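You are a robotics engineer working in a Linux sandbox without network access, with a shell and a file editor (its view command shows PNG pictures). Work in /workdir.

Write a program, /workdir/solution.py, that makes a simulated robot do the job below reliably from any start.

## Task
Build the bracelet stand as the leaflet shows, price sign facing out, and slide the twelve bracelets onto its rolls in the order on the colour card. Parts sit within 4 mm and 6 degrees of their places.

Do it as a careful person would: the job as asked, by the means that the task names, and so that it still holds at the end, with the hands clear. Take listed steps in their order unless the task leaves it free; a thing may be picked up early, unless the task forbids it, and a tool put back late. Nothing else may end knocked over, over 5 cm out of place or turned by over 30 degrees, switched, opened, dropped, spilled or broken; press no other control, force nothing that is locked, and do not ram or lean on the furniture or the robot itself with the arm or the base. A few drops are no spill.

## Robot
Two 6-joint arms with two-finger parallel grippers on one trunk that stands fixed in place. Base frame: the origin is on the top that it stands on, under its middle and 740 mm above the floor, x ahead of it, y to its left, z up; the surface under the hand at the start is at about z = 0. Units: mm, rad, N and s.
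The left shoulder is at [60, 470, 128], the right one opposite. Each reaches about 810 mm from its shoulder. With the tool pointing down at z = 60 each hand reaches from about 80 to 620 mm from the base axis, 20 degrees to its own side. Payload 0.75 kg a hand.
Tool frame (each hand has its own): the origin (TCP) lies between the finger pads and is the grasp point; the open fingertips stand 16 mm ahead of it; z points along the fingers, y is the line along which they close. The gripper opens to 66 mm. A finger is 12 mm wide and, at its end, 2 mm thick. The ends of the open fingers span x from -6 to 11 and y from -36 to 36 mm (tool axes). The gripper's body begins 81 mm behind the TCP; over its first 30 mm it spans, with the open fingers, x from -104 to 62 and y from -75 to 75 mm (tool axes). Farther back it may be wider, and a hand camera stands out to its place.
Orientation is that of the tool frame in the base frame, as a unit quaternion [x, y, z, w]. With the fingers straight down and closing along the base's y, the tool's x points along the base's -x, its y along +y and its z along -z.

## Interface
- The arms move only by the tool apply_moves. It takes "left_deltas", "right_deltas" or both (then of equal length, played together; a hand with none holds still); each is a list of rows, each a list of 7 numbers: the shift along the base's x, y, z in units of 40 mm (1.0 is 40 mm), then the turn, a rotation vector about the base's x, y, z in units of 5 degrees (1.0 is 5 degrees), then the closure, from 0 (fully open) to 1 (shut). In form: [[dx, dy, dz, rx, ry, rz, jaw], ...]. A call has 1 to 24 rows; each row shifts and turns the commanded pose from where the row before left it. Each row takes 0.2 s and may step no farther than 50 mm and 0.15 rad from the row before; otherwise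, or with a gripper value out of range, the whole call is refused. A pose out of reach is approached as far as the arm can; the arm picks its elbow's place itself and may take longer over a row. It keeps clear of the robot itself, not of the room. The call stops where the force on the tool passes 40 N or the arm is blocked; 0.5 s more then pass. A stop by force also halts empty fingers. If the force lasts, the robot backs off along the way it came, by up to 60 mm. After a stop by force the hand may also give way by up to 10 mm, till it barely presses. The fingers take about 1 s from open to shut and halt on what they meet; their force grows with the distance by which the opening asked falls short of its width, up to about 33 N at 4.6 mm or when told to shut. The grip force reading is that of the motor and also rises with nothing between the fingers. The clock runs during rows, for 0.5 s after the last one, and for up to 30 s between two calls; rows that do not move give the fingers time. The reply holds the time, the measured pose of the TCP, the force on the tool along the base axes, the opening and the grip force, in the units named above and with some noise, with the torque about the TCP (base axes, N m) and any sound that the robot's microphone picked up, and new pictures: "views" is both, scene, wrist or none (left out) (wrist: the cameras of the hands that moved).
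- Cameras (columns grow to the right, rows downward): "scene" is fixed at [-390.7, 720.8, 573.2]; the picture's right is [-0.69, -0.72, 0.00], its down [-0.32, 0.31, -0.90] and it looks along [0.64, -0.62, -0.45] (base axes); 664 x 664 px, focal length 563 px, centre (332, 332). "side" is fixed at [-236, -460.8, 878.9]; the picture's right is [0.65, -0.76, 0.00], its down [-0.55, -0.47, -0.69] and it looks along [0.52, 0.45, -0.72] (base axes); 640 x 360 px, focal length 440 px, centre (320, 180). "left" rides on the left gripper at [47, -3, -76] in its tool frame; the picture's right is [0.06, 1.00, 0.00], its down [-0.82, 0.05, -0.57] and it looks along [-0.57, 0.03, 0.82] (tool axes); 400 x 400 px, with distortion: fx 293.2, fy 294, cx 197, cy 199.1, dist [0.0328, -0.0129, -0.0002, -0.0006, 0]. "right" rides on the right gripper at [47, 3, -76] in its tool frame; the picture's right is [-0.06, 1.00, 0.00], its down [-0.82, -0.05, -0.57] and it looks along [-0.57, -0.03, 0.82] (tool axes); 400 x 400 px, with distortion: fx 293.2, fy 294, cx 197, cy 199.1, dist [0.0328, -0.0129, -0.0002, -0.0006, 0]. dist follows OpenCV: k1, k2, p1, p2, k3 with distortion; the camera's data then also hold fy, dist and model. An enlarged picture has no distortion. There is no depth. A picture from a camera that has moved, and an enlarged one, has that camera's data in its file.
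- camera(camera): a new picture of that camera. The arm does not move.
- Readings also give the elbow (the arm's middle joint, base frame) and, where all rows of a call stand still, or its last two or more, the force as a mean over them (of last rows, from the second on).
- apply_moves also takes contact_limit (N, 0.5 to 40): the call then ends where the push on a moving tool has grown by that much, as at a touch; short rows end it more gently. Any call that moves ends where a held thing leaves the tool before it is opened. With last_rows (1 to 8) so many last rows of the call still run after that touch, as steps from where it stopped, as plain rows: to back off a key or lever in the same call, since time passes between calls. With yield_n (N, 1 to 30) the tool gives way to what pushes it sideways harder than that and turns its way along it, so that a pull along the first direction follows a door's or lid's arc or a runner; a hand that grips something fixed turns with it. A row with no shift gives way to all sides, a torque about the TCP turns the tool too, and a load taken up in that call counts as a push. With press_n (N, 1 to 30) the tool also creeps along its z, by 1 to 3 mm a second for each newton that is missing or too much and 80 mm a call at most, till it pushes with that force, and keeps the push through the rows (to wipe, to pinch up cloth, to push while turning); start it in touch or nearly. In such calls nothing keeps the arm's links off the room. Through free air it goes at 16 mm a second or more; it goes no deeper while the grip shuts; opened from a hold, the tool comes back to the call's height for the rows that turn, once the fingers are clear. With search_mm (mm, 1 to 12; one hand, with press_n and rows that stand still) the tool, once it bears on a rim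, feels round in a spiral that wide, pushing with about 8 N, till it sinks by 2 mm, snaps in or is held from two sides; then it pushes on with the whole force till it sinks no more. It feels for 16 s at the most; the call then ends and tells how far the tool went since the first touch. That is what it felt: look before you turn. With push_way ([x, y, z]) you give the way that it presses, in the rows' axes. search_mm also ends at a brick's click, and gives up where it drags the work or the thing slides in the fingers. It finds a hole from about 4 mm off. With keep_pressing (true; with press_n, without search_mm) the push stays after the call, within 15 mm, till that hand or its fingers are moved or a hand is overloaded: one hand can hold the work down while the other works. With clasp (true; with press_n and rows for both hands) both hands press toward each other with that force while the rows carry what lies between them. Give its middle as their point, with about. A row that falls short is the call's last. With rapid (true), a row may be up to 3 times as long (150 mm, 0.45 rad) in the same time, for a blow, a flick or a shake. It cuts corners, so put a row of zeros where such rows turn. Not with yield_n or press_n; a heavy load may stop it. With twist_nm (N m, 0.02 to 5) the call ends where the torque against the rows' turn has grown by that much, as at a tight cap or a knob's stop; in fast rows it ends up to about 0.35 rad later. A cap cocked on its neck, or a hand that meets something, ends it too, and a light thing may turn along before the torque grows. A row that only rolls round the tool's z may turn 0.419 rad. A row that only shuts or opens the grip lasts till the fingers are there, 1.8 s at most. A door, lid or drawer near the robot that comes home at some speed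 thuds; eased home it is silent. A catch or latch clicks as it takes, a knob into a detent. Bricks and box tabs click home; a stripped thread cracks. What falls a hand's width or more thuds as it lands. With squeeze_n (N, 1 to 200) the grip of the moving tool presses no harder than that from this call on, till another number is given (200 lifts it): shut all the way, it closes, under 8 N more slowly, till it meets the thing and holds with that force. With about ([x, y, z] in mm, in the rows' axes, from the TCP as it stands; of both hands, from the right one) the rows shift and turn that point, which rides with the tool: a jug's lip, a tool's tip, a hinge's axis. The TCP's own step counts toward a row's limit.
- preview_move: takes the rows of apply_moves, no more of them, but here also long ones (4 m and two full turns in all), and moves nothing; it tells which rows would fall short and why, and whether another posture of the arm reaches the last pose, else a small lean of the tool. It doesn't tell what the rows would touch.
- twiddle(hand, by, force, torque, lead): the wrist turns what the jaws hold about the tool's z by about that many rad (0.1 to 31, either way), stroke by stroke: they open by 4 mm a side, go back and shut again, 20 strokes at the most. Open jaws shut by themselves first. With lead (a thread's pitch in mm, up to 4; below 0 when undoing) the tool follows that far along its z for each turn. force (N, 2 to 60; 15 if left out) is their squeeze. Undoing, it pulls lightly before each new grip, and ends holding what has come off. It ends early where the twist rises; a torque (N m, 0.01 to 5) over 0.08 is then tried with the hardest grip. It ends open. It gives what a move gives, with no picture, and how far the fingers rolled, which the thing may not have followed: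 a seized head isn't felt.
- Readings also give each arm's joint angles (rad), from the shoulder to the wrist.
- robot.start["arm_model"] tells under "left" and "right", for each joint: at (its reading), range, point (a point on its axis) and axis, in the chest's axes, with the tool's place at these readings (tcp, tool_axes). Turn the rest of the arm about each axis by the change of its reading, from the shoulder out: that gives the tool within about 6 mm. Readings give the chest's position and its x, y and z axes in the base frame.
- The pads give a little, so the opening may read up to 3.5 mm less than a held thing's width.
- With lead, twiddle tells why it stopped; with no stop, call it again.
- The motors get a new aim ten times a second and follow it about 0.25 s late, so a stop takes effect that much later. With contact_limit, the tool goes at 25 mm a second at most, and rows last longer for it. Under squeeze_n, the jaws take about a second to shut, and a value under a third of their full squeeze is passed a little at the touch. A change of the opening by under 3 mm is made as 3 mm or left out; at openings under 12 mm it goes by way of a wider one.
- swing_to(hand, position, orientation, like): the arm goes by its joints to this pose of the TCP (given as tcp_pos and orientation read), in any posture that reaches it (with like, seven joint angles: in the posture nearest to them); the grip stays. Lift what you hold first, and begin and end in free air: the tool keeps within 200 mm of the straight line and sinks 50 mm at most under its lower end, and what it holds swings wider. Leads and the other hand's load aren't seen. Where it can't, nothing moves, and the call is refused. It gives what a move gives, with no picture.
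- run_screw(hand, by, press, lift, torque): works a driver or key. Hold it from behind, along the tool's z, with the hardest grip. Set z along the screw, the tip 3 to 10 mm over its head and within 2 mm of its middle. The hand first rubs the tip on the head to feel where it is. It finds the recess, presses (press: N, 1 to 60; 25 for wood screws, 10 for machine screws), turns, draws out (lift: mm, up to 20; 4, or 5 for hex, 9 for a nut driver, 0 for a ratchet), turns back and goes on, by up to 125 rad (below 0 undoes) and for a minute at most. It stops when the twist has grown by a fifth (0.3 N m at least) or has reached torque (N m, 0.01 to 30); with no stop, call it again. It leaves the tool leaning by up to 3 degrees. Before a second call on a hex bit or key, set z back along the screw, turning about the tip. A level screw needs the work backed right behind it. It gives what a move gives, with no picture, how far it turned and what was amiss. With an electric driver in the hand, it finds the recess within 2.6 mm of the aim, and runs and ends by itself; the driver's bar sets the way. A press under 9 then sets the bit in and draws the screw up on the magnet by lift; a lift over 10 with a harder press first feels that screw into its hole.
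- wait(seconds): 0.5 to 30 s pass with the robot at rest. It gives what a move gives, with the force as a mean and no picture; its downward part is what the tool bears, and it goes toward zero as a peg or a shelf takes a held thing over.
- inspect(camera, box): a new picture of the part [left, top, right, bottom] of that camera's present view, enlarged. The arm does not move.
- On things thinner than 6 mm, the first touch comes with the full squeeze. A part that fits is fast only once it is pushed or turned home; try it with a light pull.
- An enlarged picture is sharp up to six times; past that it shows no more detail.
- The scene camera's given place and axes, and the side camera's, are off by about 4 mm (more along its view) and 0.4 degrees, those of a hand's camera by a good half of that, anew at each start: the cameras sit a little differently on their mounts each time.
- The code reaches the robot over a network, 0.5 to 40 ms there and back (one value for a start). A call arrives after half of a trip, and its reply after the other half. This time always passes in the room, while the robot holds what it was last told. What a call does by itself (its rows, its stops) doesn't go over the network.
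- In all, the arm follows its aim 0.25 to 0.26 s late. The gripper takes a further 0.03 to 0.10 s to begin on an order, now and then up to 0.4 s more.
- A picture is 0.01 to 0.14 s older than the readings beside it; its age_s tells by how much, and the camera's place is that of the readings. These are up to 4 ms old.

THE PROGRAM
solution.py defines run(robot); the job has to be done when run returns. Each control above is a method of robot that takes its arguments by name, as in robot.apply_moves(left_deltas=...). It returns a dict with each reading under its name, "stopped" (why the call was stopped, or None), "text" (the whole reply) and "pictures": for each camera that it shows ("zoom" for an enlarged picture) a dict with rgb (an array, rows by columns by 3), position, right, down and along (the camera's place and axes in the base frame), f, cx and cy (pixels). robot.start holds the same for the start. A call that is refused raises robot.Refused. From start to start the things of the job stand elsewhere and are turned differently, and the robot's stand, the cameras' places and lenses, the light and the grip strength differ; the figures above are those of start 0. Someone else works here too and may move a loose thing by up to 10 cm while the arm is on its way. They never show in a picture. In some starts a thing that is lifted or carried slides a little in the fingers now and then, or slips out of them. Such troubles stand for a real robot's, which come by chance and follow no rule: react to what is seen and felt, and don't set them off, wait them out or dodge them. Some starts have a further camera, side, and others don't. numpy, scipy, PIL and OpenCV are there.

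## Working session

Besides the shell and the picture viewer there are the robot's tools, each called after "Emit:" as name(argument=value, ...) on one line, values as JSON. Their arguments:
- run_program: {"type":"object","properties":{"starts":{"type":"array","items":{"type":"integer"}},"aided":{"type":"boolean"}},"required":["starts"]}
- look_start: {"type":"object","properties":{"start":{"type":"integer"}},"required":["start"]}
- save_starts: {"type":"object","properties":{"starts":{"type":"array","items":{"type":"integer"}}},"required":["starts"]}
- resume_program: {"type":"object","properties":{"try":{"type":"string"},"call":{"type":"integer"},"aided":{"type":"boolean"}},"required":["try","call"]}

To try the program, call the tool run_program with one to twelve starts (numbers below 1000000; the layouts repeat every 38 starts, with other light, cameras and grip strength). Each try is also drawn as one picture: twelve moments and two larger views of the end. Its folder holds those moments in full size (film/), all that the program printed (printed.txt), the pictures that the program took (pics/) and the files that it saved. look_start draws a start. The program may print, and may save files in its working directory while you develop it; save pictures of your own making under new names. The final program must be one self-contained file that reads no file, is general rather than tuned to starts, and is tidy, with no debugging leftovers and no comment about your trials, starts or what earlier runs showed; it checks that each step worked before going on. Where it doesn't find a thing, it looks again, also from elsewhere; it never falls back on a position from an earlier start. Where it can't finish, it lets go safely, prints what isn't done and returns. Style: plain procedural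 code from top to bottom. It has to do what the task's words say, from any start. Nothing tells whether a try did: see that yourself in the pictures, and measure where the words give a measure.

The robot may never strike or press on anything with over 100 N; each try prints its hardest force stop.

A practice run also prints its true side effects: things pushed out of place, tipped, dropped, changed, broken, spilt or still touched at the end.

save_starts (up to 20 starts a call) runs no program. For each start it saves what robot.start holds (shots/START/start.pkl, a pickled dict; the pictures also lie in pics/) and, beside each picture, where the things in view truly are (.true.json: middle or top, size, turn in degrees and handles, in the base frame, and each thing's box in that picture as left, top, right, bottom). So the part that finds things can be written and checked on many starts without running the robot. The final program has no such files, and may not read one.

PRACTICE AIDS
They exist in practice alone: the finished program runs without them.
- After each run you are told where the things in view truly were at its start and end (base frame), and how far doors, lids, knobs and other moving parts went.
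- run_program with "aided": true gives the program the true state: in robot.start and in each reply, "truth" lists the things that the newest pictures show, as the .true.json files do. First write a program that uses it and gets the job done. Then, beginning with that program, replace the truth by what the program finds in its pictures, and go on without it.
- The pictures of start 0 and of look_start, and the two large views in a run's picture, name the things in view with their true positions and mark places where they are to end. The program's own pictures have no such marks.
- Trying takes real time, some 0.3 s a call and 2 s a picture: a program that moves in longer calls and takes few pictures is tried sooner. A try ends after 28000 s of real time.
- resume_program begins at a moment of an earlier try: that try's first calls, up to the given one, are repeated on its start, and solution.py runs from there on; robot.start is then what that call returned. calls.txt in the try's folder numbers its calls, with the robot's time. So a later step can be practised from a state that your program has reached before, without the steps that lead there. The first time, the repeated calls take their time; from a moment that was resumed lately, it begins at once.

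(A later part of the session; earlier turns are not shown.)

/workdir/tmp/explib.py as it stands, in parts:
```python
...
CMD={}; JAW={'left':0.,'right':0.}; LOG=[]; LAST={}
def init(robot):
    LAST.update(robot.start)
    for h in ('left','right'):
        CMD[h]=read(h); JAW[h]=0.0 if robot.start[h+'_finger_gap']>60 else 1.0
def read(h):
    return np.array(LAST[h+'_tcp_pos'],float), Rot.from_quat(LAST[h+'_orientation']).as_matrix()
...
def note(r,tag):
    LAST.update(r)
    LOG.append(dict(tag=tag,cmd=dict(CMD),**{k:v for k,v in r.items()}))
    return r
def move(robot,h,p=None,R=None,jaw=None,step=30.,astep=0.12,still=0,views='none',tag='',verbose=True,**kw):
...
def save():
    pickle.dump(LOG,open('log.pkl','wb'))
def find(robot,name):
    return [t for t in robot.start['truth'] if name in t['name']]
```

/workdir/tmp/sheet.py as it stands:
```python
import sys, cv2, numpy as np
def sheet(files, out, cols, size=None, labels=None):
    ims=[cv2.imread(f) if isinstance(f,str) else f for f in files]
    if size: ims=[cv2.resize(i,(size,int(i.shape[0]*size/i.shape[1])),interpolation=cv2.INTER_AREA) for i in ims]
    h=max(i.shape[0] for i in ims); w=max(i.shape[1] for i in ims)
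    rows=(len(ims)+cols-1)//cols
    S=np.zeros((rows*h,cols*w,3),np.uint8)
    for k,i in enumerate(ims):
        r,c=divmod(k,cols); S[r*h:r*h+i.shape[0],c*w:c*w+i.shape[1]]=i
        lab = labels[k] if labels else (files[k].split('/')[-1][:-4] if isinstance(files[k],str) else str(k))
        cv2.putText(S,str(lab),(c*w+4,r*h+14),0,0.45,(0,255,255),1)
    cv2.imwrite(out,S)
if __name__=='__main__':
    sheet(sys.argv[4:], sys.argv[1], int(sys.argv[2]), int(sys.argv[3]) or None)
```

View /workdir/tmp/a.png

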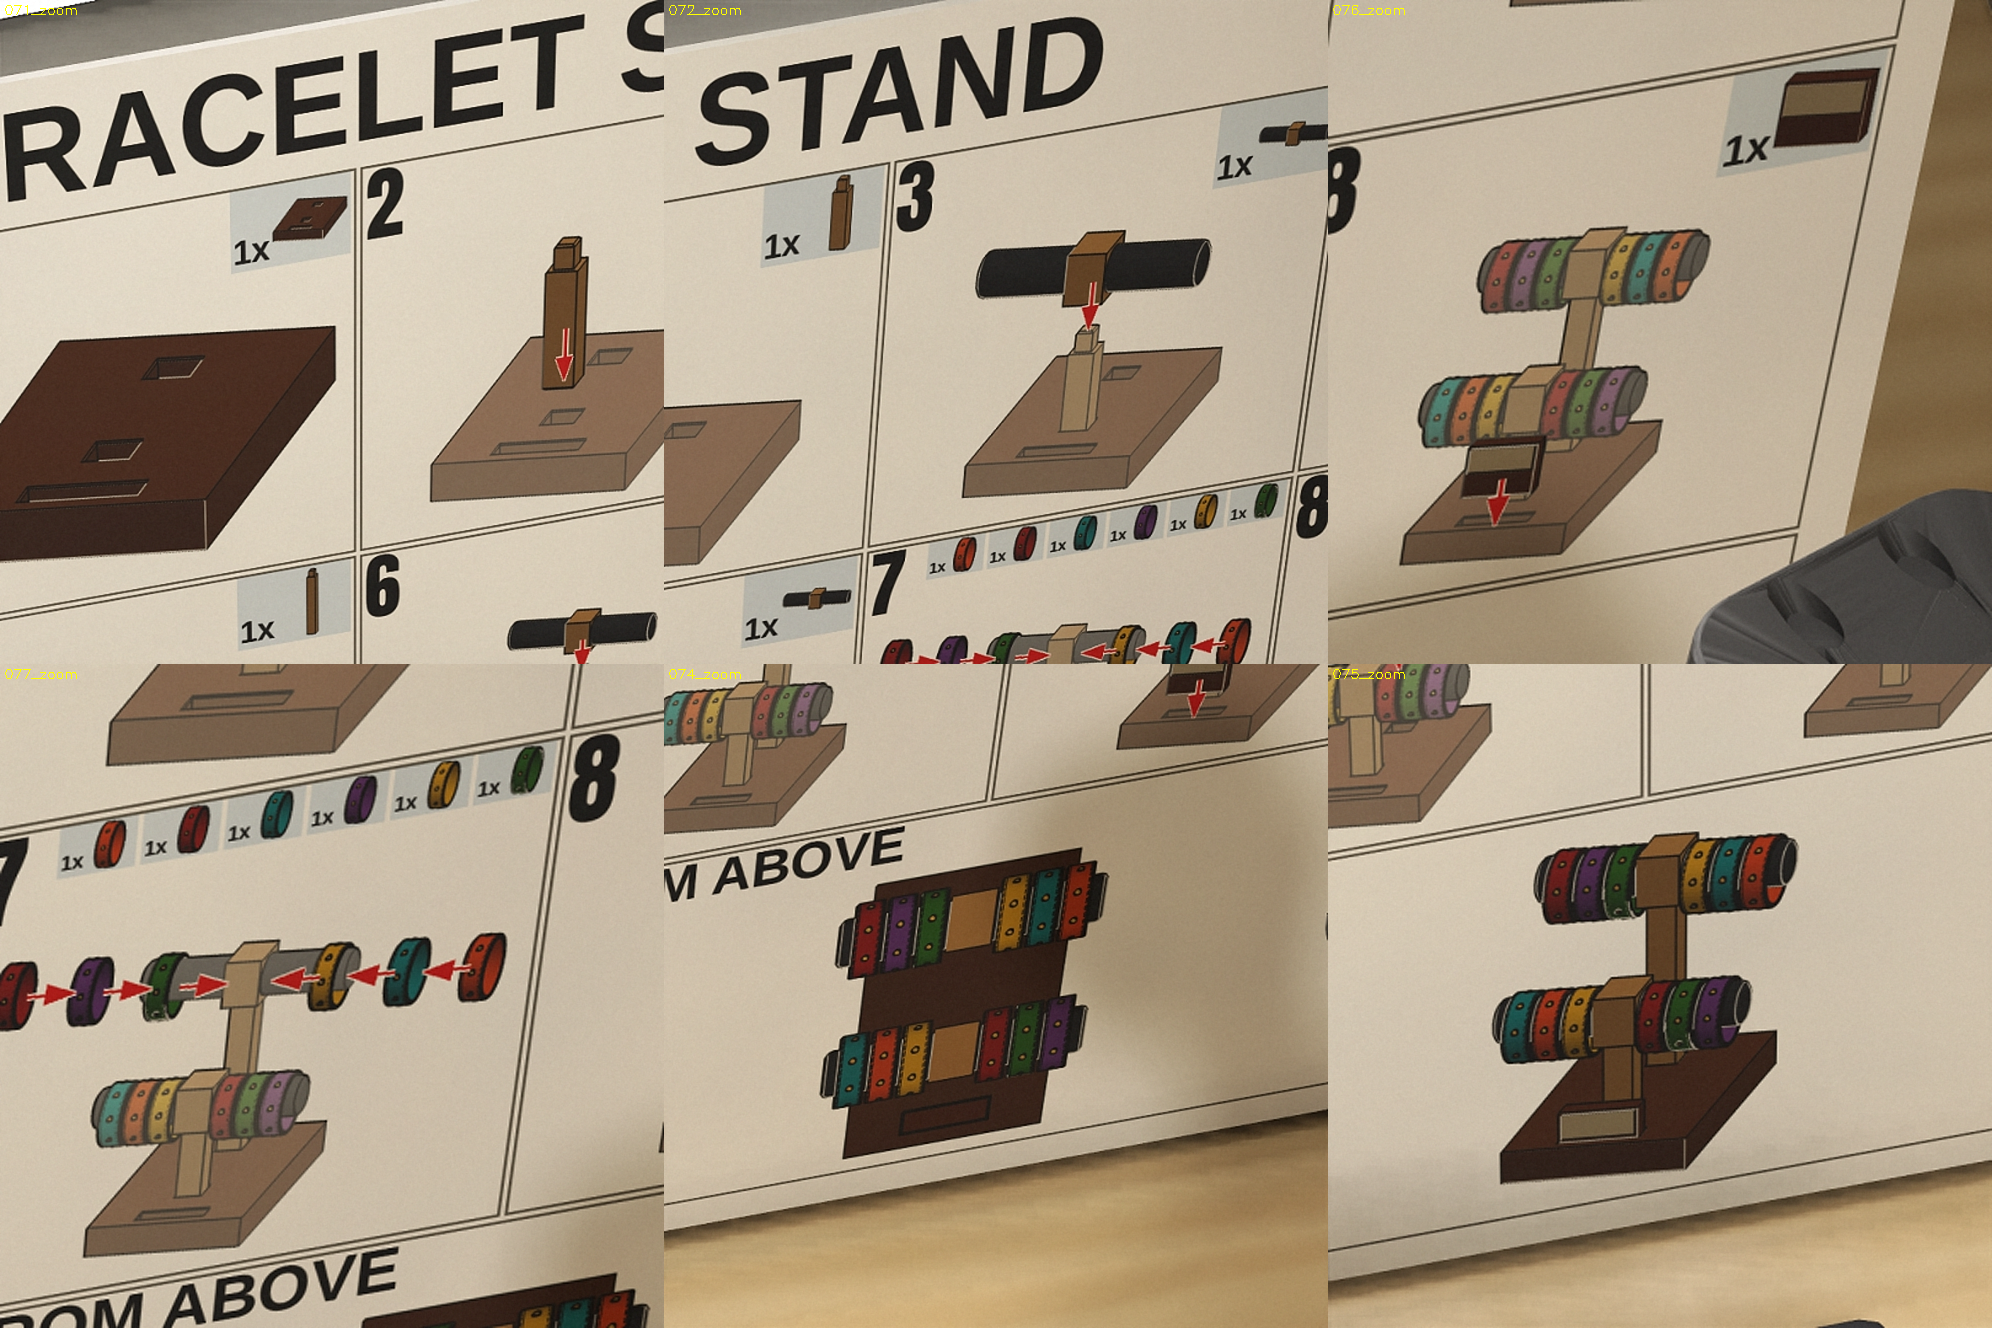

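View /workdir/tmp/b.png

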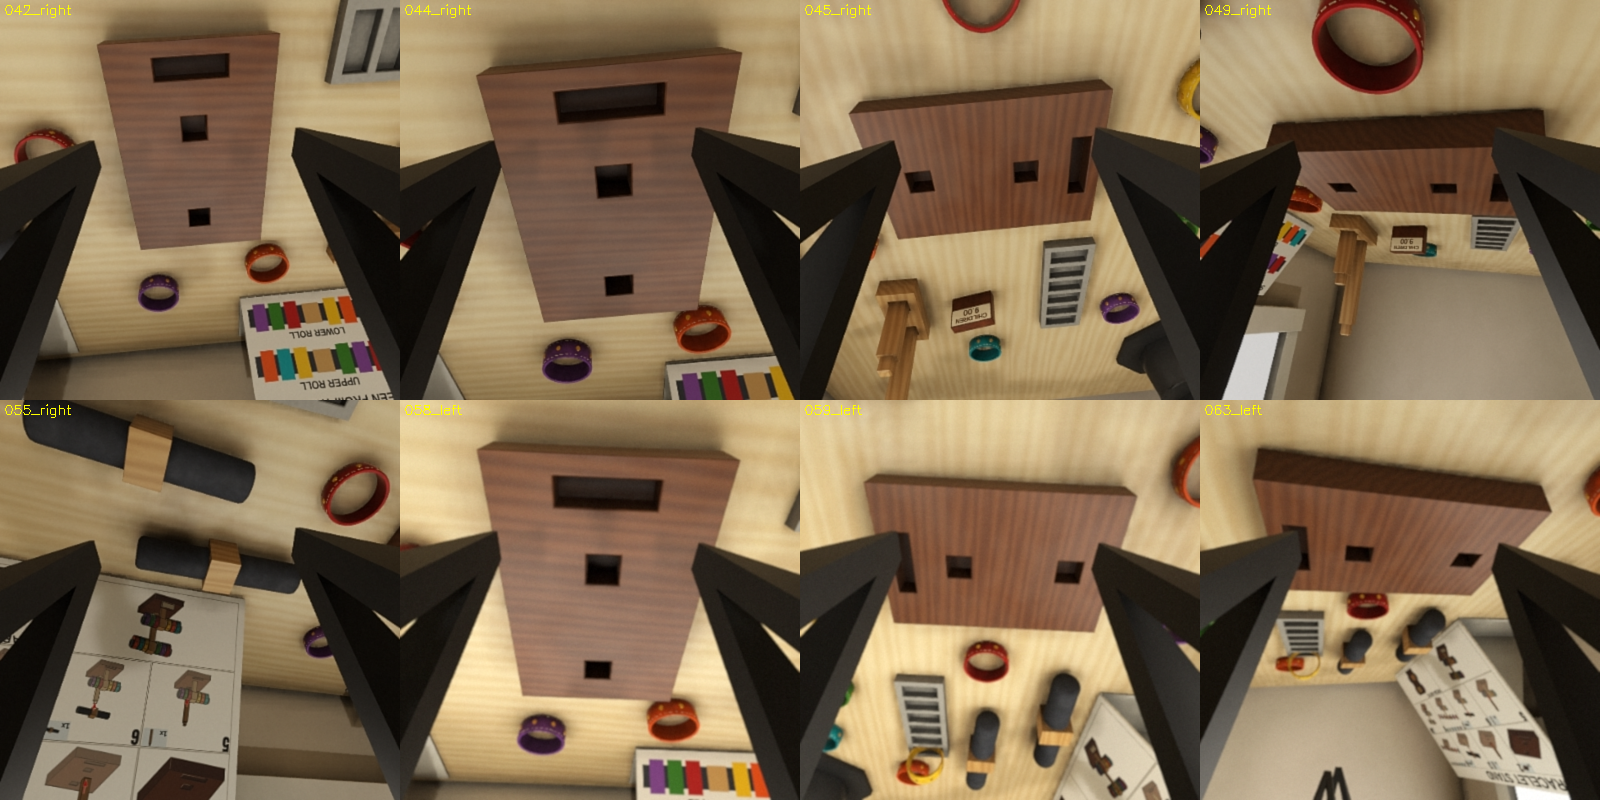

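```bash
cd /workdir; cat > tmp/dev.py <<'EOF'
import numpy as np, pickle, cv2, json, sys
from scipy.spatial.transform import Rotation as Rot
from scipy.optimize import least_squares
from scipy.ndimage import map_coordinates, gaussian_filter1d
np.set_printoptions(precision=2, suppress=True, linewidth=170)
sys.path.insert(0,'/workdir/tmp')
from sheet import sheet
def T(p=(0,0,0),R=np.eye(3)):
    M=np.eye(4); M[:3,:3]=R; M[:3,3]=p; return M
def Tz(x,y,z,deg): return T((x,y,z),Rot.from_euler('z',deg,degrees=True).as_matrix())
def ap(M,P): return np.asarray(P,float)@M[:3,:3].T+M[:3,3]
inv=np.linalg.inv
def expT(v): return T(v[:3],Rot.from_rotvec(v[3:6]).as_matrix())
def logT(M): return np.r_[M[:3,3],Rot.from_matrix(M[:3,:3]).as_rotvec()]
def camT(p):
    R=np.c_[p['right'],p['down'],p['along']]; u,s,v=np.linalg.svd(R); return T(p['position'],u@v)
def proj(p,Pc):
    x=Pc[...,0]/Pc[...,2]; y=Pc[...,1]/Pc[...,2]
    if 'dist' in p:
        k1,k2,p1,p2,k3=p['dist']; r=x*x+y*y; s=1+k1*r+k2*r*r
        x,y=x*s+2*p1*x*y+p2*(r+2*x*x), y*s+p1*(r+2*y*y)+2*p2*x*y
    return np.stack([p['f']*x+p['cx'],p.get('fy',p['f'])*y+p['cy']],-1)
def ray(p,uv):
    uv=np.asarray(uv,float).reshape(-1,1,2)
    K=np.array([[p['f'],0,p['cx']],[0,p.get('fy',p['f']),p['cy']],[0,0,1]])
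    n=cv2.undistortPoints(uv,K,np.array(p.get('dist',np.zeros(5)),float)).reshape(-1,2)
    return np.c_[n,np.ones(len(n))]
def loadpic(path):
    p=json.load(open(path[:-4]+'.json')); p={k:(np.array(v) if isinstance(v,list) else v) for k,v in p.items()}
    p['rgb']=cv2.imread(path)[...,::-1].copy(); return p
def toolT(e,h): return T(e[h+'_tcp_pos'],Rot.from_quat(e[h+'_orientation']).as_matrix())
def rect(cx,cy,w,l,z):
    c=[(cx-w/2,cy-l/2,z),(cx+w/2,cy-l/2,z),(cx+w/2,cy+l/2,z),(cx-w/2,cy+l/2,z)]
    return [(c[i],c[(i+1)%4]) for i in range(4)]
def boxedges(c,s,eye):
    """visible edges of a box seen from eye (object frame)"""
    c=np.array(c,float); h=np.array(s,float)/2; out=[]
    for a in range(3):
        b,d=(a+1)%3,(a+2)%3
        for sb in(-1,1):
            for sd in(-1,1):
                if sb*(eye[b]-c[b])>h[b] or sd*(eye[d]-c[d])>h[d]:
                    p=c.copy();p[b]+=sb*h[b];p[d]+=sd*h[d];q=p.copy();p[a]-=h[a];q[a]+=h[a];out.append((p,q))
    return out
def draw(p,segs,M,scale=2,col=(0,255,0),img=None):
    im=cv2.resize(p['rgb'][...,::-1],None,fx=scale,fy=scale,interpolation=cv2.INTER_CUBIC) if img is None else img
    for a,b in segs:
        P=ap(M,np.linspace(a,b,12)); P=P[P[:,2]>5]
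        if len(P)>1: cv2.polylines(im,[np.int32(((proj(p,P)+.5)*scale-.5)*16)],False,col,1,cv2.LINE_AA,4)
    return im
def search(p,uv,n,L):
    img=p.setdefault('f32',p['rgb'].astype(np.float32))
    s=np.arange(-L-2,L+2.01,.5); t=np.c_[-n[:,1],n[:,0]]
    prof=0
    for k in(-1.5,0,1.5):
        Q=(uv+k*t)[:,None]+s[None,:,None]*n[:,None]
        prof=prof+cv2.remap(img,Q[...,0].astype(np.float32),Q[...,1].astype(np.float32),cv2.INTER_CUBIC,borderMode=cv2.BORDER_REPLICATE)/3
    g=np.linalg.norm(gaussian_filter1d(prof,1.2,axis=1,order=1),axis=2)*2
    w=g*np.exp(-.5*(s/(L*.8))**2); w[:,:3]=0; w[:,-3:]=0
    w[:,1:-1]*=(g[:,1:-1]>=g[:,:-2])&(g[:,1:-1]>=g[:,2:])
    i=np.clip(w.argmax(1),1,len(s)-2); r=np.arange(len(i))
    a,b,c=g[r,i-1],g[r,i],g[r,i+1]
    return s[i]+.5*np.clip(.5*(a-c)/(a-2*b+c-1e-9),-1,1), np.where(w[r,i]>0,b,0)
def fingermask(p):
    m=(p['rgb'].max(2)<75)&(np.ptp(p['rgb'].astype(int),axis=2)<24)
    m=cv2.morphologyEx(m.astype(np.uint8),cv2.MORPH_OPEN,np.ones((5,5),np.uint8))
    n,l=cv2.connectedComponents(m); ids=set(l[-5:].ravel())-{0}
    return cv2.dilate(np.isin(l,list(ids)).astype(np.uint8),np.ones((13,13),np.uint8))
def samples(p,segs,M,mask=None,step=5):
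    I=[];S=[]
    for k,(a,b) in enumerate(segs):
        A=ap(M,[a,b])
        if A[:,2].min()<10: continue
        u=proj(p,A); n=int(min(80,np.linalg.norm(u[0]-u[1])/step))
        if n<1: continue
        ln=np.linalg.norm(u[0]-u[1]); m=min(.4,3/ln)
        for s in np.linspace(m,1-m,n+1): I.append(k);S.append(s)
    I=np.array(I);S=np.array(S); E=np.array(segs,float)
    P=E[I,0]+(E[I,1]-E[I,0])*S[:,None]; D=E[I,1]-E[I,0]
    uv=proj(p,ap(M,P)); t=proj(p,ap(M,P+D*1e-3))-uv; t/=np.linalg.norm(t,axis=1)[:,None]
    h,w=p['rgb'].shape[:2]; ok=(uv[:,0]>4)&(uv[:,0]<w-5)&(uv[:,1]>4)&(uv[:,1]<h-5)
    if mask is not None: ok[ok]=mask[uv[ok,1].astype(int),uv[ok,0].astype(int)]==0
    return I[ok],S[ok],uv[ok],np.c_[-t[ok,1],t[ok,0]]
def pts(segs,I,S):
    E=np.array(segs,float); return E[I,0]+(E[I,1]-E[I,0])*S[:,None]
def fitpose(p,segf,M,mask=None,Ls=(12,8,5,3,2,2)):
    for L in Ls:
        segs=segf(inv(M)[:3,3]); I,S,uv,n=samples(p,segs,M,mask)
        d,g=search(p,uv,n,L); ok=g>3; P=pts(segs,I,S)[ok]; tgt=(uv+d[:,None]*n)[ok]; n=n[ok]
        f=lambda v:((proj(p,ap(M@expT(v),P))-tgt)*n).sum(1)
        r=least_squares(f,np.zeros(6),loss='cauchy',f_scale=L/5,x_scale=[1,1,1,.01,.01,.01]); M=M@expT(r.x)
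    return M,dict(I=I[ok],S=S[ok],tgt=tgt,n=n,res=r.fun,eye=inv(M)[:3,3],segs=segs)
EOF
cat > tmp/m1.py <<'EOF'
from dev import *
log=pickle.load(open('../runs/003_start1/log.pkl','rb'))
B=Tz(384,30,0,-89)
e=[x for x in log if x['tag']=='look' and x.get('pictures')]
p=e[0]['pictures']['right']
# hand-picked corners in first picture
K=np.array([[p['f'],0,p['cx']],[0,p['fy'],p['cy']],[0,0,1]])
obj=np.array([[-70,-105,30],[70,-105,30],[70,105,30],[-70,105,30]],float)
for o in (obj,obj[[1,0,3,2]]):
    ok,rv,tv=cv2.solvePnP(o,np.array([[97.5,44],[279.5,33],[261,239],[141,249]],float),K,np.array(p['dist']))
    M=T(tv.ravel(),cv2.Rodrigues(rv)[0]); print(B@inv(M),camT(p))
    W=inv(M)
    for uv in ([152,57],[229,53],[229,77],[154,81],[181,116],[207,114],[207,140],[182,141],[188,209],[210,208],[210,225],[189,226]):
        r=W[:3,:3]@ray(p,uv)[0]; print(W[:3,3]+r*(30-W[2,3])/r[2],end=' ')
    print()
print(e[0]['right_orientation'], e[0]['right_joint angles'], {k:v for k,v in p.items() if k!='rgb'})
EOF
cd tmp; python3 m1.py
```

```text
[[   0.07    0.83    0.55  256.96]
 [  -1.      0.09   -0.02   37.44]
 [  -0.06   -0.55    0.84 -227.53]
 [   0.      0.      0.      1.  ]] [[  0.06   0.81   0.58 255.  ]
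 [  1.    -0.04  -0.03  15.7 ]
 [ -0.     0.58  -0.82 276.  ]
 [  0.     0.     0.     1.  ]]
[-30.23 -94.15  30.  ] [ 30.78 -93.43  30.  ] [ 30.98 -75.69  30.  ] [-31.04 -76.5   30.  ] [-11.31 -46.31  30.  ] [ 11.73 -46.46  30.  ] [ 10.95 -22.33  30.  ] [-12.28 -23.13  30.  ] [-11.96  53.91  30.  ] [11.7  54.88 30.  ] [11.08 78.01 30.  ] [-12.41  77.03  30.  ] 
[[  0.03   0.84   0.55 257.3 ]
 [  1.    -0.06   0.04  18.14]
 [  0.06   0.55  -0.84 287.53]
 [  0.     0.     0.     1.  ]] [[  0.06   0.81   0.58 255.  ]
 [  1.    -0.04  -0.03  15.7 ]
 [ -0.     0.58  -0.82 276.  ]
 [  0.     0.     0.     1.  ]]
[ 30.23 -94.15  30.  ] [-30.78 -93.43  30.  ] [-30.98 -75.69  30.  ] [ 31.04 -76.5   30.  ] [ 11.31 -46.31  30.  ] [-11.73 -46.46  30.  ] [-10.95 -22.33  30.  ] [ 12.28 -23.13  30.  ] [11.96 53.91 30.  ] [-11.7   54.88  30.  ] [-11.08  78.01  30.  ] [12.41 77.03 30.  ] 
[-0.003, 1.0, -0.001, 0.002] [1.107, 0.888, 0.0, 0.234, -0.003, 2.019, 1.1] {'position': array([255. ,  15.7, 276. ]), 'right': array([ 0.06,  1.  , -0.  ]), 'down': array([ 0.81, -0.04,  0.58]), 'along': array([ 0.58, -0.03, -0.82]), 'f': 293.2, 'cx': 197.0, 'cy': 199.1, 'fy': 294.0, 'dist': array([ 0.03, -0.01, -0.  , -0.  ,  0.  ]), 'model': 'radial', 'age_s': 0.041}
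```

```bash
cd /workdir; cat > tmp/kin.py <<'EOF'
SIGN={'left':np.array([-1,1,1,-1,1,-1.]),'right':np.ones(6)}
SH={'left':np.array([60,470,128.]),'right':np.array([60,-470,128.])}
LO=np.array([-3.05,-1.81,.035,-3.05,-1.83,-3.05]); HI=np.array([3.05,1.22,3.1,3.05,2.199,3.05])
CT=np.array([[0,0,1],[0,1,0],[-1,0,0.]]); HAND=199.7
def rx(a): c,s=np.cos(a),np.sin(a); return np.array([[1,0,0],[0,c,-s],[0,s,c]])
def ry(a): c,s=np.cos(a),np.sin(a); return np.array([[c,0,s],[0,1,0],[-s,0,c]])
def rz(a): c,s=np.cos(a),np.sin(a); return np.array([[c,-s,0],[s,c,0],[0,0,1]])
def joints(e,h): return np.array(e[h+'_joint angles'],float)[[0,1,3,4,5,6]]*SIGN[h]
def fk(h,q,full=False):
    R1=rz(q[0])@ry(q[1]); el=SH[h]+R1@[60,0,300]; R2=R1@ry(q[2]-np.pi/2); wr=el+300*R2[:,0]
    R3=R2@rx(q[3]); R4=R3@ry(q[4]); R=R4@rx(q[5])@CT
    M=np.eye(4); M[:3,:3]=R; M[:3,3]=wr+HAND*R[:,2]
    if full: return M,el,wr,[np.array([0,0,1.]),R1[:,1],R1[:,1],R2[:,0],R3[:,1],R[:,2]]
    return M
def ik(h,M,flip=False):
    w=M[:3,3]-HAND*M[:3,2]-SH[h]; r=np.hypot(w[0],w[1]); d=np.hypot(r,w[2]); a=np.hypot(60,300)
    if d>598 or d<100: return None
    up=np.arctan2(w[2],r)+np.arccos((a*a+d*d-300**2)/(2*a*d)); q1=np.arctan2(300,60)-up
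    pitch=-np.arctan2(w[2]-a*np.sin(up),r-a*np.cos(up)); psi=np.arctan2(w[1],w[0])
    W=(rz(psi)@ry(pitch)).T@M[:3,:3]@CT.T; s=-1 if flip else 1
    q=np.array([psi,q1,pitch+np.pi/2-q1,np.arctan2(s*W[1,0],-s*W[2,0]),s*np.arccos(np.clip(W[0,0],-1,1)),np.arctan2(s*W[0,1],s*W[0,2])])
    return q if (q>LO+.05).all() and (q<HI-.05).all() else None
EOF
cat > tmp/m2.py <<'EOF'
from dev import *
exec(open('kin.py').read())
log=pickle.load(open('../runs/003_start1/log.pkl','rb'))
E=[];Q=[]
for e in log:
    for h in SH:
        if h+'_tcp_pos' in e:
            d=logT(inv(fk(h,joints(e,h)))@toolT(e,h)); E.append(np.r_[d[:3],np.degrees(d[3:])])
            q=ik(h,toolT(e,h))
            if q is not None: Q.append(q-joints(e,h))
    for h,p in (e.get('pictures') or {}).items():
        if h in SH and h+'_tcp_pos' in e: print(h,(logT(inv(toolT(e,h))@camT(p))*[1,1,1,57.3,57.3,57.3]))
print(np.mean(E,0),np.std(E,0),np.abs(Q).max(0)*57)
EOF
cd tmp; python3 m2.py | tail -8
cd ..; cat tmp/explib.py tmp/kin.py > tmp/explib2.py; cat >> tmp/explib2.py <<'EOF'
def T(p=(0,0,0),R=np.eye(3)):
    M=np.eye(4); M[:3,:3]=R; M[:3,3]=p; return M
def goq(robot,h,q,views='none',tag='',jaw=None,speed=1.,still=0):
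    if jaw is not None: JAW[h]=jaw
    q0=ik(h,T(*CMD[h]))
    if q0 is None: q0=joints(LAST,h)
    n=1
    while True:
        P=[T(*CMD[h])]+[fk(h,q0+(q-q0)*s) for s in np.linspace(0,1,n+1)[1:]]
        rows=[np.r_[(b[:3,3]-a[:3,3])/40,np.degrees(rv(b[:3,:3]@a[:3,:3].T))/5,JAW[h]] for a,b in zip(P,P[1:])]
        if max(max(np.linalg.norm(r[:3]),np.linalg.norm(r[3:6])/1.5) for r in rows)<speed: break
        n+=1
    rows=[r.tolist() for r in rows]+[[0]*6+[JAW[h]]]*still; CMD[h]=(P[-1][:3,3],P[-1][:3,:3])
    while rows:
        part,rows=rows[:24],rows[24:]
        a={h+'_deltas':part}
        if not rows and views!='none': a['views']=views
        r=note(robot.apply_moves(**a),tag)
        if r['stopped']: print('STOPPED',r['stopped']); break
        if 'out of reach' in r['text']: print([l for l in r['text'].split('\n') if 'out of reach' in l])
    return r
EOF
cat tmp/explib2.py > solution.py; cat >> solution.py <<'EOF'
def run(robot):
    init(robot); rng=np.random.default_rng(int(abs(robot.start['left_tcp_pos'][0])*10))
    base=np.array(find(robot,'base')[0]['centre'])
    LOG.append(dict(tag='start',**robot.start))
    PARK=np.array([0,-.6,1.3,0,1.3,0])
    for h in SH: move(robot,h,CMD[h][0]+[-30,0,50],verbose=False)
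    for h in SH: goq(robot,h,PARK)
    note(robot.camera(camera='scene'),'park'); note(robot.camera(camera='side'),'park')
    for h in SH:
        k=0; q0=PARK
        while k<26:
            q=rng.uniform([-1.6,-.9,.3,-2.2,.3,-2.6],[1.6,1.,2.4,2.2,2.1,2.6])
            M=fk(h,q)
            if ik(h,M) is None: continue
            cam=M[:3,3]+M[:3,:3]@[47,0,-76]; ax=M[:3,:3]@[-.45,0,.89]
            d=base-cam; L=np.linalg.norm(d)
            if d@ax/L<.985 or L>480 or L<200 or -d[2]/L<.55: continue
            P=[fk(h,q0+(q-q0)*s) for s in np.linspace(0,1,12)]
            pts=np.array([[m[:3,3]+m[:3,:3]@c for c in ([0,0,16],[-104,0,-100],[62,75,-90],[62,-75,-90],[0,0,-250])] for m in P]).reshape(-1,3)
            zmin=np.where((pts[:,0]>400)&(pts[:,1]>120),230,110)
            if (pts[:,2]<zmin).any() or (pts[:,0]>530).any() or (np.hypot(pts[:,0],pts[:,1])<170).any(): continue
            goq(robot,h,q,views='wrist',tag='look',jaw=0. if k%6 else 1.,still=2); q0=q; k+=1
            print(h,np.degrees(joints(LAST,h)-q))
        move(robot,h,CMD[h][0]+[0,(60 if h=='left' else -60),40],verbose=False)
        goq(robot,h,PARK)
    save()
EOF
```

```text
left [ 46.41  -2.68 -74.93 -28.14 -26.47  83.75]
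left [ 47.13  -2.3  -75.01 -27.97 -26.49  83.72]
left [ 47.11  -2.45 -75.34 -28.05 -26.54  83.69]
left [ 46.52  -2.64 -75.11 -28.11 -26.5   83.71]
left [ 47.29  -2.32 -75.16 -28.08 -26.51  83.72]
left [ 46.4   -2.79 -75.01 -28.1  -26.49  83.73]
right [ 47.39   2.52 -75.45 -26.75 -28.51  90.24]
[ 0.23 -0.09 -0.05 -0.02 -0.04 -0.01] [0.2  0.39 0.28 0.07 0.07 0.07] [0.1  0.23 0.42 0.14 0.26 0.14]
```

Emit:
run_program(starts=[1,14,13], aided=true)

```text
start 1: the program ran to its end; ended at 285 s after 82 calls; force stops 0; side effects: none; picture: runs/004_start1/film.png
truly, at the start (base frame, mm): weighted stand base middle [384.0, 30.0, 15.0], turned -89.0 degrees; short oak post middle [521.0, 232.0, 57.0], turned -92.0 degrees; velvet roll middle [377.0, -312.0, 21.0], turned -95.0 degrees; studded bracelet middle [417.0, 399.0, 10.0], turned 58.0 degrees; studded bracelet middle [549.0, 119.0, 10.0], turned -60.0 degrees; studded bracelet middle [180.0, -29.0, 10.0], turned -18.0 degrees; studded bracelet middle [378.0, -113.0, 10.0], turned 8.0 degrees; studded bracelet middle [168.0, -184.0, 10.0], turned -128.0 degrees; studded bracelet middle [590.0, -29.0, 10.0], turned -44.0 degrees; tall oak post middle [523.0, 296.0, 95.0], turned -92.0 degrees; velvet roll middle [478.0, -222.0, 21.0], turned 89.0 degrees; studded bracelet middle [99.0, 287.0, 10.0], turned 47.0 degrees; studded bracelet middle [197.0, 313.0, 10.0], turned -144.0 degrees; studded bracelet middle [166.0, 148.0, 10.0], turned -95.0 degrees; studded bracelet middle [290.0, -325.0, 32.0], turned -90.0 degrees; studded bracelet middle [125.0, -301.0, 10.0], turned -146.0 degrees
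truly, at the end (base frame, mm): weighted stand base middle [384.0, 30.0, 15.0], turned -89.0 degrees; short oak post middle [521.0, 232.0, 57.0], turned -92.0 degrees; velvet roll middle [377.0, -312.0, 21.0], turned -95.0 degrees; studded bracelet middle [417.0, 399.0, 10.0], turned 58.0 degrees; studded bracelet middle [549.0, 119.0, 10.0], turned -60.0 degrees; studded bracelet middle [180.0, -29.0, 10.0], turned -18.0 degrees; studded bracelet middle [378.0, -113.0, 10.0], turned 8.0 degrees; studded bracelet middle [168.0, -184.0, 10.0], turned -128.0 degrees; studded bracelet middle [590.0, -29.0, 10.0], turned -44.0 degrees; tall oak post middle [523.0, 296.0, 95.0], turned -92.0 degrees; velvet roll middle [478.0, -222.0, 21.0], turned 89.0 degrees; studded bracelet middle [99.0, 287.0, 10.0], turned 47.0 degrees; studded bracelet middle [197.0, 313.0, 10.0], turned -144.0 degrees; studded bracelet middle [166.0, 148.0, 10.0], turned -95.0 degrees; studded bracelet middle [290.0, -325.0, 32.0], turned -90.0 degrees; studded bracelet middle [125.0, -301.0, 10.0], turned -146.0 degrees
left [ 0.2  1.7 -3.2 -1.   2.5  1.5]
left [ 0.4 -0.6  0.7  0.  -0.6  0.6]
left [-0.2  1.8 -2.4  0.2  3.1 -0.2]
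left [-0.1 -0.2 -0.2  0.6 -0.3 -0.7]
left [ 0.5  0.1 -1.  -2.5  1.6  2.5]
left [ 0.3  0.7 -1.  -0.8  1.   1.4]
left [-0.3  0.1 -1.  -6.4 -0.4  6.6]
left [ 0.9  0.5 -0.  -1.2  0.2  2.1]
left [-0.6 -0.6  0.4  1.2 -0.  -1.4]
left [-0.4  0.7 -0.7  1.9  1.4 -2.3]
left [ 0.3 -0.1 -0.4  0.1  0.1 -1. ]
left [ 0.7 -0.6  0.4 -0.7  0.6 -0.5]
left [ 0.1  1.  -1.7 -3.   2.2  2.8]
left [ 0.9  0.7 -1.  -1.5  0.7  2.2]
left [ 0.4 -0.1 -0.6 -0.9  1.   1. ]
left [-0.9  0.  -1.4  2.5 -0.9 -3.2]
left [ 0.5  1.1 -1.6 -1.   2.5  0. ]
left [ 0.4  1.9 -3.1 -1.2  3.1  0.7]
left [ 0.7  1.9 -3.4 -1.1  3.2  0.5]
left [-0.2  1.  -0.4  0.2  0.1 -0.4]
left [ 0.5  0.5 -0.9 -1.   0.8 -0.1]
left [-0.5  0.9 -2.4  3.5  0.6 -3.4]
left [-0.4 -0.4 -1.2  3.1  1.  -3.8]
left [ 0.  -0.2 -1.9 -5.2  2.9  5.4]
left [ 0.1 -0.1  0.4 -0.5  0.5  0.4]
left [ -1.4   0.7  -1.8   9.8   0.4 -10.2]
right [ 0.3 -0.7 -1.  -3.  -0.3  2.8]
right [-0.7 -0.1  0.3  1.3  0.3 -0.4]
right [ 0.4 -0.4  0.2 -0.4 -0.5  0.1]
right [-0.4  3.3 -5.9  0.6  4.2 -1.7]
right [ 0.3  0.9 -1.3 -2.3 -0.2  2.1]
right [-0.1  1.   0.5  0.  -0.3  0.3]
right [ 0.4  0.  -0.6 -1.9  0.4  1.7]
right [ 0.1  0.9 -1.1 -0.9  0.1  1.4]
right [-0.3  0.6 -1.1  1.5  2.  -0.8]
right [-0.1  0.5 -2.1 -1.1  3.7  1.2]
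right [ 0.  -0.2 -0.3 -0.2 -0.2  1.1]
right [-1.2  0.2 -0.8  2.4  0.7 -2.7]
right [-0.1  3.4 -6.6  0.4  4.9 -1.8]
right [ 0.2  1.2  0.2 -0.5 -0.4  0.4]
right [ -0.4   7.5 -14.7   0.2   9.1  -0.7]
right [-0.1  2.9 -2.6  1.   3.6 -1.5]
right [-0.3  1.4 -1.8  2.5  1.8 -2.7]
right [ 0.2  0.2  0.  -0.3 -0.2  0.3]
right [-0.8  1.5 -2.1  2.3  2.6 -2.6]
right [ 0.2 -0.4  0.6 -0.9 -0.7  0.5]
right [-0.4  2.2 -2.6  0.4  3.4 -0.2]
right [ 0.   1.7 -2.   0.7  3.  -1. ]
right [ 0.4  0.1 -0.1 -3.   1.5  2.6]
right [-0.7  1.3 -1.9  6.   0.4 -5.9]
right [-0.   0.9 -1.6  1.7  2.7 -2. ]
right [-0.6  1.5 -0.8  1.8  0.8 -2.2]

start 14: the program ran to its end; ended at 298 s after 87 calls; force stops 0; side effects: none; picture: runs/004_start14/film.png
truly, at the start (base frame, mm): weighted stand base middle [395.0, 0.0, 15.0], turned -90.0 degrees; short oak post middle [507.0, 237.0, 57.0], turned -93.0 degrees; velvet roll middle [395.0, -250.0, 21.0], turned -90.0 degrees; studded bracelet middle [393.0, 133.0, 10.0], turned -10.0 degrees; studded bracelet middle [340.0, 419.0, 10.0], turned 67.0 degrees; studded bracelet middle [264.0, 118.0, 10.0], turned 8.0 degrees; studded bracelet middle [290.0, -235.0, 32.0], turned -90.0 degrees; studded bracelet middle [113.0, -279.0, 10.0], turned -2.0 degrees; studded bracelet middle [544.0, -85.0, 10.0], turned 38.0 degrees; tall oak post middle [511.0, 301.0, 95.0], turned -93.0 degrees; velvet roll middle [480.0, -257.0, 21.0], turned -93.0 degrees; studded bracelet middle [395.0, 262.0, 10.0], turned 142.0 degrees; studded bracelet middle [577.0, 79.0, 10.0], turned 178.0 degrees; studded bracelet middle [196.0, 203.0, 10.0], turned 22.0 degrees; studded bracelet middle [314.0, -422.0, 10.0], turned 13.0 degrees; studded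 bracelet middle [331.0, -126.0, 10.0], turned 14.0 degrees
truly, at the end (base frame, mm): weighted stand base middle [395.0, 0.0, 15.0], turned -90.0 degrees; short oak post middle [507.0, 237.0, 57.0], turned -93.0 degrees; velvet roll middle [395.0, -250.0, 21.0], turned -90.0 degrees; studded bracelet middle [393.0, 133.0, 10.0], turned -10.0 degrees; studded bracelet middle [340.0, 419.0, 10.0], turned 67.0 degrees; studded bracelet middle [264.0, 118.0, 10.0], turned 8.0 degrees; studded bracelet middle [290.0, -235.0, 32.0], turned -90.0 degrees; studded bracelet middle [113.0, -279.0, 10.0], turned -2.0 degrees; studded bracelet middle [544.0, -85.0, 10.0], turned 38.0 degrees; tall oak post middle [511.0, 301.0, 95.0], turned -93.0 degrees; velvet roll middle [480.0, -257.0, 21.0], turned -93.0 degrees; studded bracelet middle [395.0, 262.0, 10.0], turned 142.0 degrees; studded bracelet middle [577.0, 79.0, 10.0], turned 178.0 degrees; studded bracelet middle [196.0, 203.0, 10.0], turned 22.0 degrees; studded bracelet middle [314.0, -422.0, 10.0], turned 13.0 degrees; studded bracelet middle [331.0, -126.0, 10.0], turned 14.0 degrees
left [ 0.2  2.8 -4.9 -0.7  3.8 -0.7]
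left [ 1.4  0.2 -1.  -1.4 -0.1  2.5]
left [-0.4 -0.7 -0.3  0.8 -0.  -1.2]
left [-0.2 -1.8  0.4  0.5 -1.3 -1.5]
left [ 1.2  0.6 -0.3 -2.5  1.   2.5]
left [ 0.3 -0.8  0.6 -1.5  0.6  1.8]
left [ 0.2  1.  -0.3 -0.9  1.4  0.8]
left [-0.  -1.   2.1 -0.2 -1.1  0.2]
left [ 0.1  2.8 -4.  -0.1  3.4  0.8]
left [-0.4  0.5 -0.3  1.1  0.1 -1.3]
left [-0.4  0.   0.1  1.5 -0.3 -1.7]
left [ 0.4  1.2 -1.9 -0.1  3.   0. ]
left [-0.3 -0.7 -0.   1.  -0.4 -1.3]
left [ 0.4  2.  -3.7 -0.9  3.1  1.9]
left [-0.3  0.7 -1.5  7.1  1.2 -6.7]
left [ 0.6  0.7 -1.4 -1.1  1.5  0.4]
left [ 0.6  0.7 -1.  -1.2  0.6  1.6]
left [ 0.6  0.5 -0.6 -0.9  0.9 -0.6]
left [-0.4  1.9 -2.1  0.9  1.3 -0.9]
left [-0.8 -0.1 -1.2  3.3 -0.8 -4.1]
left [-0.3 -0.3 -0.8  5.4  1.6 -5.2]
left [-0.2  0.3 -0.9  1.   0.6 -1.2]
left [ 0.5  0.5 -0.4 -0.8  0.4  0.8]
left [ 0.9  0.2 -0.5 -1.6  1.1  0.9]
left [ 0.   1.6 -3.4 -0.7  2.4  1.9]
left [-0.1  0.4 -1.3  5.2  1.3 -4.8]
right [-0.1  0.6 -1.9  1.1  1.4 -0.2]
right [ 0.9  0.1 -1.1 -4.3 -0.8  4.6]
right [ 0.7  0.4 -1.1 -1.4  1.4  0.6]
right [ 0.1  3.6 -5.  -0.7  4.9  0.7]
right [ 0.7  0.8 -1.5 -4.1  0.6  4.1]
right [ 0.2 -0.7 -0.3 -0.3 -1.2  2. ]
right [-0.4  0.6 -1.9 -1.   4.   1.3]
right [-0.2  1.4 -2.6 -1.1  3.6  0.9]
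right [-0.6  1.4 -3.3  1.5  1.9 -0.2]
right [-0.3  1.8 -4.2  0.9  3.9 -1.5]
right [ 0.3  2.7 -3.3 -0.9  3.9  0.5]
right [ 0.7  1.7 -1.2 -2.2  1.2  1.2]
right [ 0.4 -0.  -1.  -1.9  0.8  1.2]
right [-0.1  1.  -3.   0.8  4.4 -0.9]
right [-0.1 -1.   1.3 -0.3 -0.8  0.4]
right [-0.1  3.7 -4.9 -0.   5.  -0.8]
right [-0.2 -0.4  0.1 -0.1 -0.1 -0. ]
right [ 0.4  1.2 -2.6 -1.6  2.2  1. ]
right [ 0.5  2.9 -3.7 -1.4  2.   1.4]
right [-0.3 -0.2 -0.7  0.5  0.2  0.6]
right [-1.3  0.7 -1.6  2.2  1.4 -2.3]
right [-0.9 -0.3 -0.   0.5  1.6  0.2]
right [-0.1  1.2 -2.8  3.8  3.5 -3.7]
right [-0.8 -0.  -0.8  0.5  2.8 -0.9]
right [ 0.3  0.7 -1.5 -1.3  2.   0.5]
right [-0.   1.9 -4.1 -0.1  3.8 -1. ]

start 13: the program ran to its end; ended at 289 s after 82 calls; force stops 0; side effects: none; picture: runs/004_start13/film.png
truly, at the start (base frame, mm): weighted stand base middle [395.0, 100.0, 15.0], turned -90.0 degrees; short oak post middle [490.0, 318.0, 57.0], turned -90.0 degrees; velvet roll middle [395.0, -150.0, 21.0], turned -90.0 degrees; studded bracelet middle [305.0, 530.0, 10.0], turned -124.0 degrees; studded bracelet middle [531.0, 469.0, 10.0], turned 72.0 degrees; studded bracelet middle [398.0, 253.0, 10.0], turned 109.0 degrees; studded bracelet middle [470.0, -13.0, 10.0], turned 94.0 degrees; studded bracelet middle [366.0, -321.0, 10.0], turned 137.0 degrees; studded bracelet middle [326.0, -25.0, 10.0], turned -150.0 degrees; tall oak post middle [490.0, 382.0, 95.0], turned -90.0 degrees; velvet roll middle [469.0, -202.0, 21.0], turned -80.0 degrees; studded bracelet middle [574.0, 276.0, 10.0], turned 102.0 degrees; studded bracelet middle [395.0, 344.0, 10.0], turned 59.0 degrees; studded bracelet middle [163.0, 216.0, 10.0], turned -73.0 degrees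; studded bracelet middle [190.0, -288.0, 10.0], turned 56.0 degrees; studded bracelet middle [182.0, -88.0, 10.0], turned 179.0 degrees
truly, at the end (base frame, mm): weighted stand base middle [395.0, 100.0, 15.0], turned -90.0 degrees; short oak post middle [490.0, 318.0, 57.0], turned -90.0 degrees; velvet roll middle [395.0, -150.0, 21.0], turned -90.0 degrees; studded bracelet middle [305.0, 530.0, 10.0], turned -124.0 degrees; studded bracelet middle [531.0, 469.0, 10.0], turned 72.0 degrees; studded bracelet middle [398.0, 253.0, 10.0], turned 109.0 degrees; studded bracelet middle [470.0, -13.0, 10.0], turned 94.0 degrees; studded bracelet middle [366.0, -321.0, 10.0], turned 137.0 degrees; studded bracelet middle [326.0, -25.0, 10.0], turned -150.0 degrees; tall oak post middle [490.0, 382.0, 95.0], turned -90.0 degrees; velvet roll middle [469.0, -202.0, 21.0], turned -80.0 degrees; studded bracelet middle [574.0, 276.0, 10.0], turned 102.0 degrees; studded bracelet middle [395.0, 344.0, 10.0], turned 59.0 degrees; studded bracelet middle [163.0, 216.0, 10.0], turned -73.0 degrees; studded bracelet middle [190.0, -288.0, 10.0], turned 56.0 degrees; studded bracelet middle [182.0, -88.0, 10.0], turned 179.0 degrees
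left [ 0.4  0.2 -0.4 -0.4  0.5  0.3]
left [ 0.2  0.9 -0.4 -0.9  1.6  0.6]
left [-0.4 -0.3  1.3  0.5 -0.8  0.5]
left [-0.2  1.9  0.2  0.9 -0.   0. ]
left [-1.2  0.7 -0.7  2.7  0.5 -2.8]
left [-0.4 -0.4  0.7  1.  -0.5 -0.8]
left [ 0.3  1.2 -1.7 -0.6  1.2  0.7]
left [ 0.1  1.4 -0.9 -1.5  1.2  1.5]
left [-0.4 -0.4  1.   0.7 -0.8 -0.3]
left [ 0.2  0.9 -0.3 -0.4 -0.1 -0.6]
left [ 0.4  0.9 -1.3 -1.8  1.   1.6]
left [-0.4  0.5 -0.2  0.9  0.7 -0.2]
left [ 0.3  0.1 -0.4 -0.2  0.6  0.2]
left [ 0.  -0.5  1.4 -0.  -0.2 -0.1]
left [ 0.2  0.4  0.6  0.1  0.  -0.1]
left [-0.5  0.5 -0.   0.5  0.3 -0.5]
left [-1.   0.7 -1.1  2.2  1.8 -2.2]
left [ 0.1 -0.1  0.3 -0.  -0.3 -0.9]
left [ 0.   0.9 -1.4  2.   1.2 -1.7]
left [-0.7  0.7 -0.5  0.9  1.1 -1.1]
left [ 0.3 -0.2  0.9 -0.3 -0.3 -0.5]
left [-0.2 -0.2  0.1 -0.8 -0.1  0.3]
left [-0.1  1.1  0.1  0.5  0.   0. ]
left [ 0.3  0.4 -0.1 -0.8  0.6  0.5]
left [-0.  -0.  -0.   0.5  0.1 -0.6]
left [ 0.2  0.5 -0.2 -1.   0.9  0.4]
right [ 0.4  2.5 -4.1 -0.8  3.5  0.1]
right [-0.1  0.3 -0.4  0.6  0.2  0. ]
right [ 0.6  2.6 -1.9 -1.3  1.   1.2]
right [ 0.4  1.2 -0.8 -3.1 -0.2  3.4]
right [ 0.7 -0.2 -0.4 -0.9 -1.5  1.9]
right [-0.9  0.4 -0.2  2.3  1.6 -2.1]
right [-0.4  0.3 -0.7  2.5  0.9 -2.5]
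right [ 0.1  0.8 -1.4 -4.4  0.5  4.2]
right [-1.   0.7 -0.6  5.8  0.1 -5.7]
right [-0.8  0.4 -0.3  2.3  1.2 -2.4]
right [ 0.6 -0.6 -0.1 -1.3 -1.   1.7]
right [ 0.3 -0.2  0.3 -0.6 -0.1  0.7]
right [ 0.1  0.2 -0.9 -5.2  1.4  4.9]
right [ 0.1  1.2  0.8  0.4 -0.8  0.5]
right [-0.3  0.6 -1.7  1.7  2.5 -1.6]
right [ 0.8  1.2 -1.  -4.2  0.5  4.3]
right [ 0.4 -0.6 -0.3 -1.1 -1.1  1.9]
right [-0.5  0.1  0.1  1.   0.1  0.3]
right [-0.4  2.3 -2.1  0.2  2.8 -0. ]
right [ 0.5  1.4 -1.2 -3.6  1.3  3.5]
right [-0.4 -0.5 -0.7  4.4 -1.7 -4.7]
right [ 0.  -0.7  1.9  0.2 -1.1 -0.5]
right [ 0.6  0.7 -1.5 -2.8  0.3  2.9]
right [ 0.5 -0.5 -0.2 -3.1 -0.7  3.6]
right [-0.7  0.5 -0.7  2.2  0.9 -1.6]
right [ 0.3  1.  -1.7 -1.4  1.5  0.8]
```

```bash
cd /workdir/tmp; cat > m3.py <<'EOF'
from dev import *
exec(open('kin.py').read())
G=np.array([62,18,-85,24,-34,66.])
def basesegs(eye,g=G):
    s=[e for e in boxedges((0,0,15),(140,210,30),eye) if max(e[0][2],e[1][2])>1]
    return s+rect(0,g[2],g[0],g[1],30)+rect(0,g[4],g[3],g[3],30)+rect(0,g[5],g[3],g[3],30)
def coarse(p,M,fm):
    L=np.log(cv2.GaussianBlur(p['rgb'],(0,0),1.5).astype(np.float32)+3); a=L[...,0]-L[...,1]; b=L[...,2]-L[...,1]
    t=(p['rgb'].sum(2)>np.percentile(p['rgb'].sum(2),75)); a-=np.median(a[t]); b-=np.median(b[t])
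    m=((a>.12)&(a<.7)&(b>-.15)).astype(np.float32)*2-1; m[fm>0]=0
    P=ap(M,[(x,y,z) for x in(-70,70) for y in(-105,105) for z in (0,30)]); q=dict(p); q.pop('dist')
    tm=np.zeros((600,600),np.float32); cv2.fillConvexPoly(tm,cv2.convexHull(np.int32(proj(q,P)+100)),1)
    r=cv2.matchTemplate(tm[50:550,50:550].copy(),m,cv2.TM_CCORR); j,i=np.unravel_index(r.argmax(),r.shape)
    du,dv=50-i,50-j
    return expT(np.array([0,0,0,-dv/293,du/293,0]))@M
out=[];ims=[]
for run in ('004_start1','004_start14','004_start13'):
    log=pickle.load(open(f'../runs/{run}/log.pkl','rb'))
    b=[t for t in log[0]['truth'] if 'base' in t['name']][0]; B=Tz(*b['centre'][:2],0,b['yaw'])
    for e in log:
        if e['tag']!='look' or not e.get('pictures'): continue
        for h,p in e['pictures'].items():
            fm=fingermask(p); M0=inv(camT(p))@B
            M,info=fitpose(p,basesegs,coarse(p,M0,fm),fm,(20,14,10,6,4,2,2))
            inl=np.mean(abs(info['res'])<.7)
            d=logT(inv(camT(p))@B@inv(M))
            out.append(dict(run=run,h=h,q=joints(e,h),M=M,B=B,info=info,inl=inl,cam=camT(p),tool=toolT(e,h),p={k:v for k,v in p.items() if k not in('rgb','f32')},cmd=e['cmd'][h],F=e[h+'_ft_force'],Tq=e[h+'_ft_torque'],gap=e[h+'_finger_gap']))
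            if len(out)%13==1: ims.append(draw(p,info['segs'],M,1,img=draw(p,info['segs'],M0,1,(0,0,255))))
pickle.dump(out,open('calib.pkl','wb'))
print(np.array([o['inl'] for o in out]))
sheet(ims,'a.png',4)
EOF
python3 m3.py
```

```text
[0.95 0.9  0.72 0.9  0.55 0.82 0.88 0.95 0.76 0.88 0.82 0.57 0.77 0.94 0.8  0.84 0.66 0.88 0.74 0.59 0.86 0.72 0.93 0.84 0.62 0.69 0.9  0.95 0.93 0.69 0.76 0.68 0.96
 0.72 0.97 0.71 0.95 0.95 1.   0.58 0.95 0.73 0.93 0.63 1.   0.73 0.95 0.73 0.84 0.93 0.9  0.93 0.83 0.51 0.98 0.94 0.65 0.61 0.64 0.8  0.83 0.93 0.57 0.97 0.81 0.84
 0.61 0.75 0.65 0.7  0.93 0.94 0.96 0.67 0.99 0.73 0.52 0.97 0.88 0.94 0.9  0.72 0.96 0.94 0.55 0.55 0.76 0.89 0.94 0.9  0.97 0.95 0.98 0.9  0.92 1.   0.99 0.71 0.97
 0.97 0.95 0.45 0.9  0.86 0.47 0.6  0.82 0.86 0.69 0.77 0.95 0.91 0.9  0.93 0.84 0.84 0.76 0.65 0.93 0.92 0.67 0.96 0.99 0.99 0.97 0.86 0.71 0.84 0.94 0.89 0.97 0.98
 0.63 0.96 0.97 0.98 0.9  0.98 0.97 0.99 0.57 0.96 0.87 0.98 0.95 0.97 0.96 0.97 0.77 0.93 0.66 0.87 0.94 0.94 1.   0.72]
```

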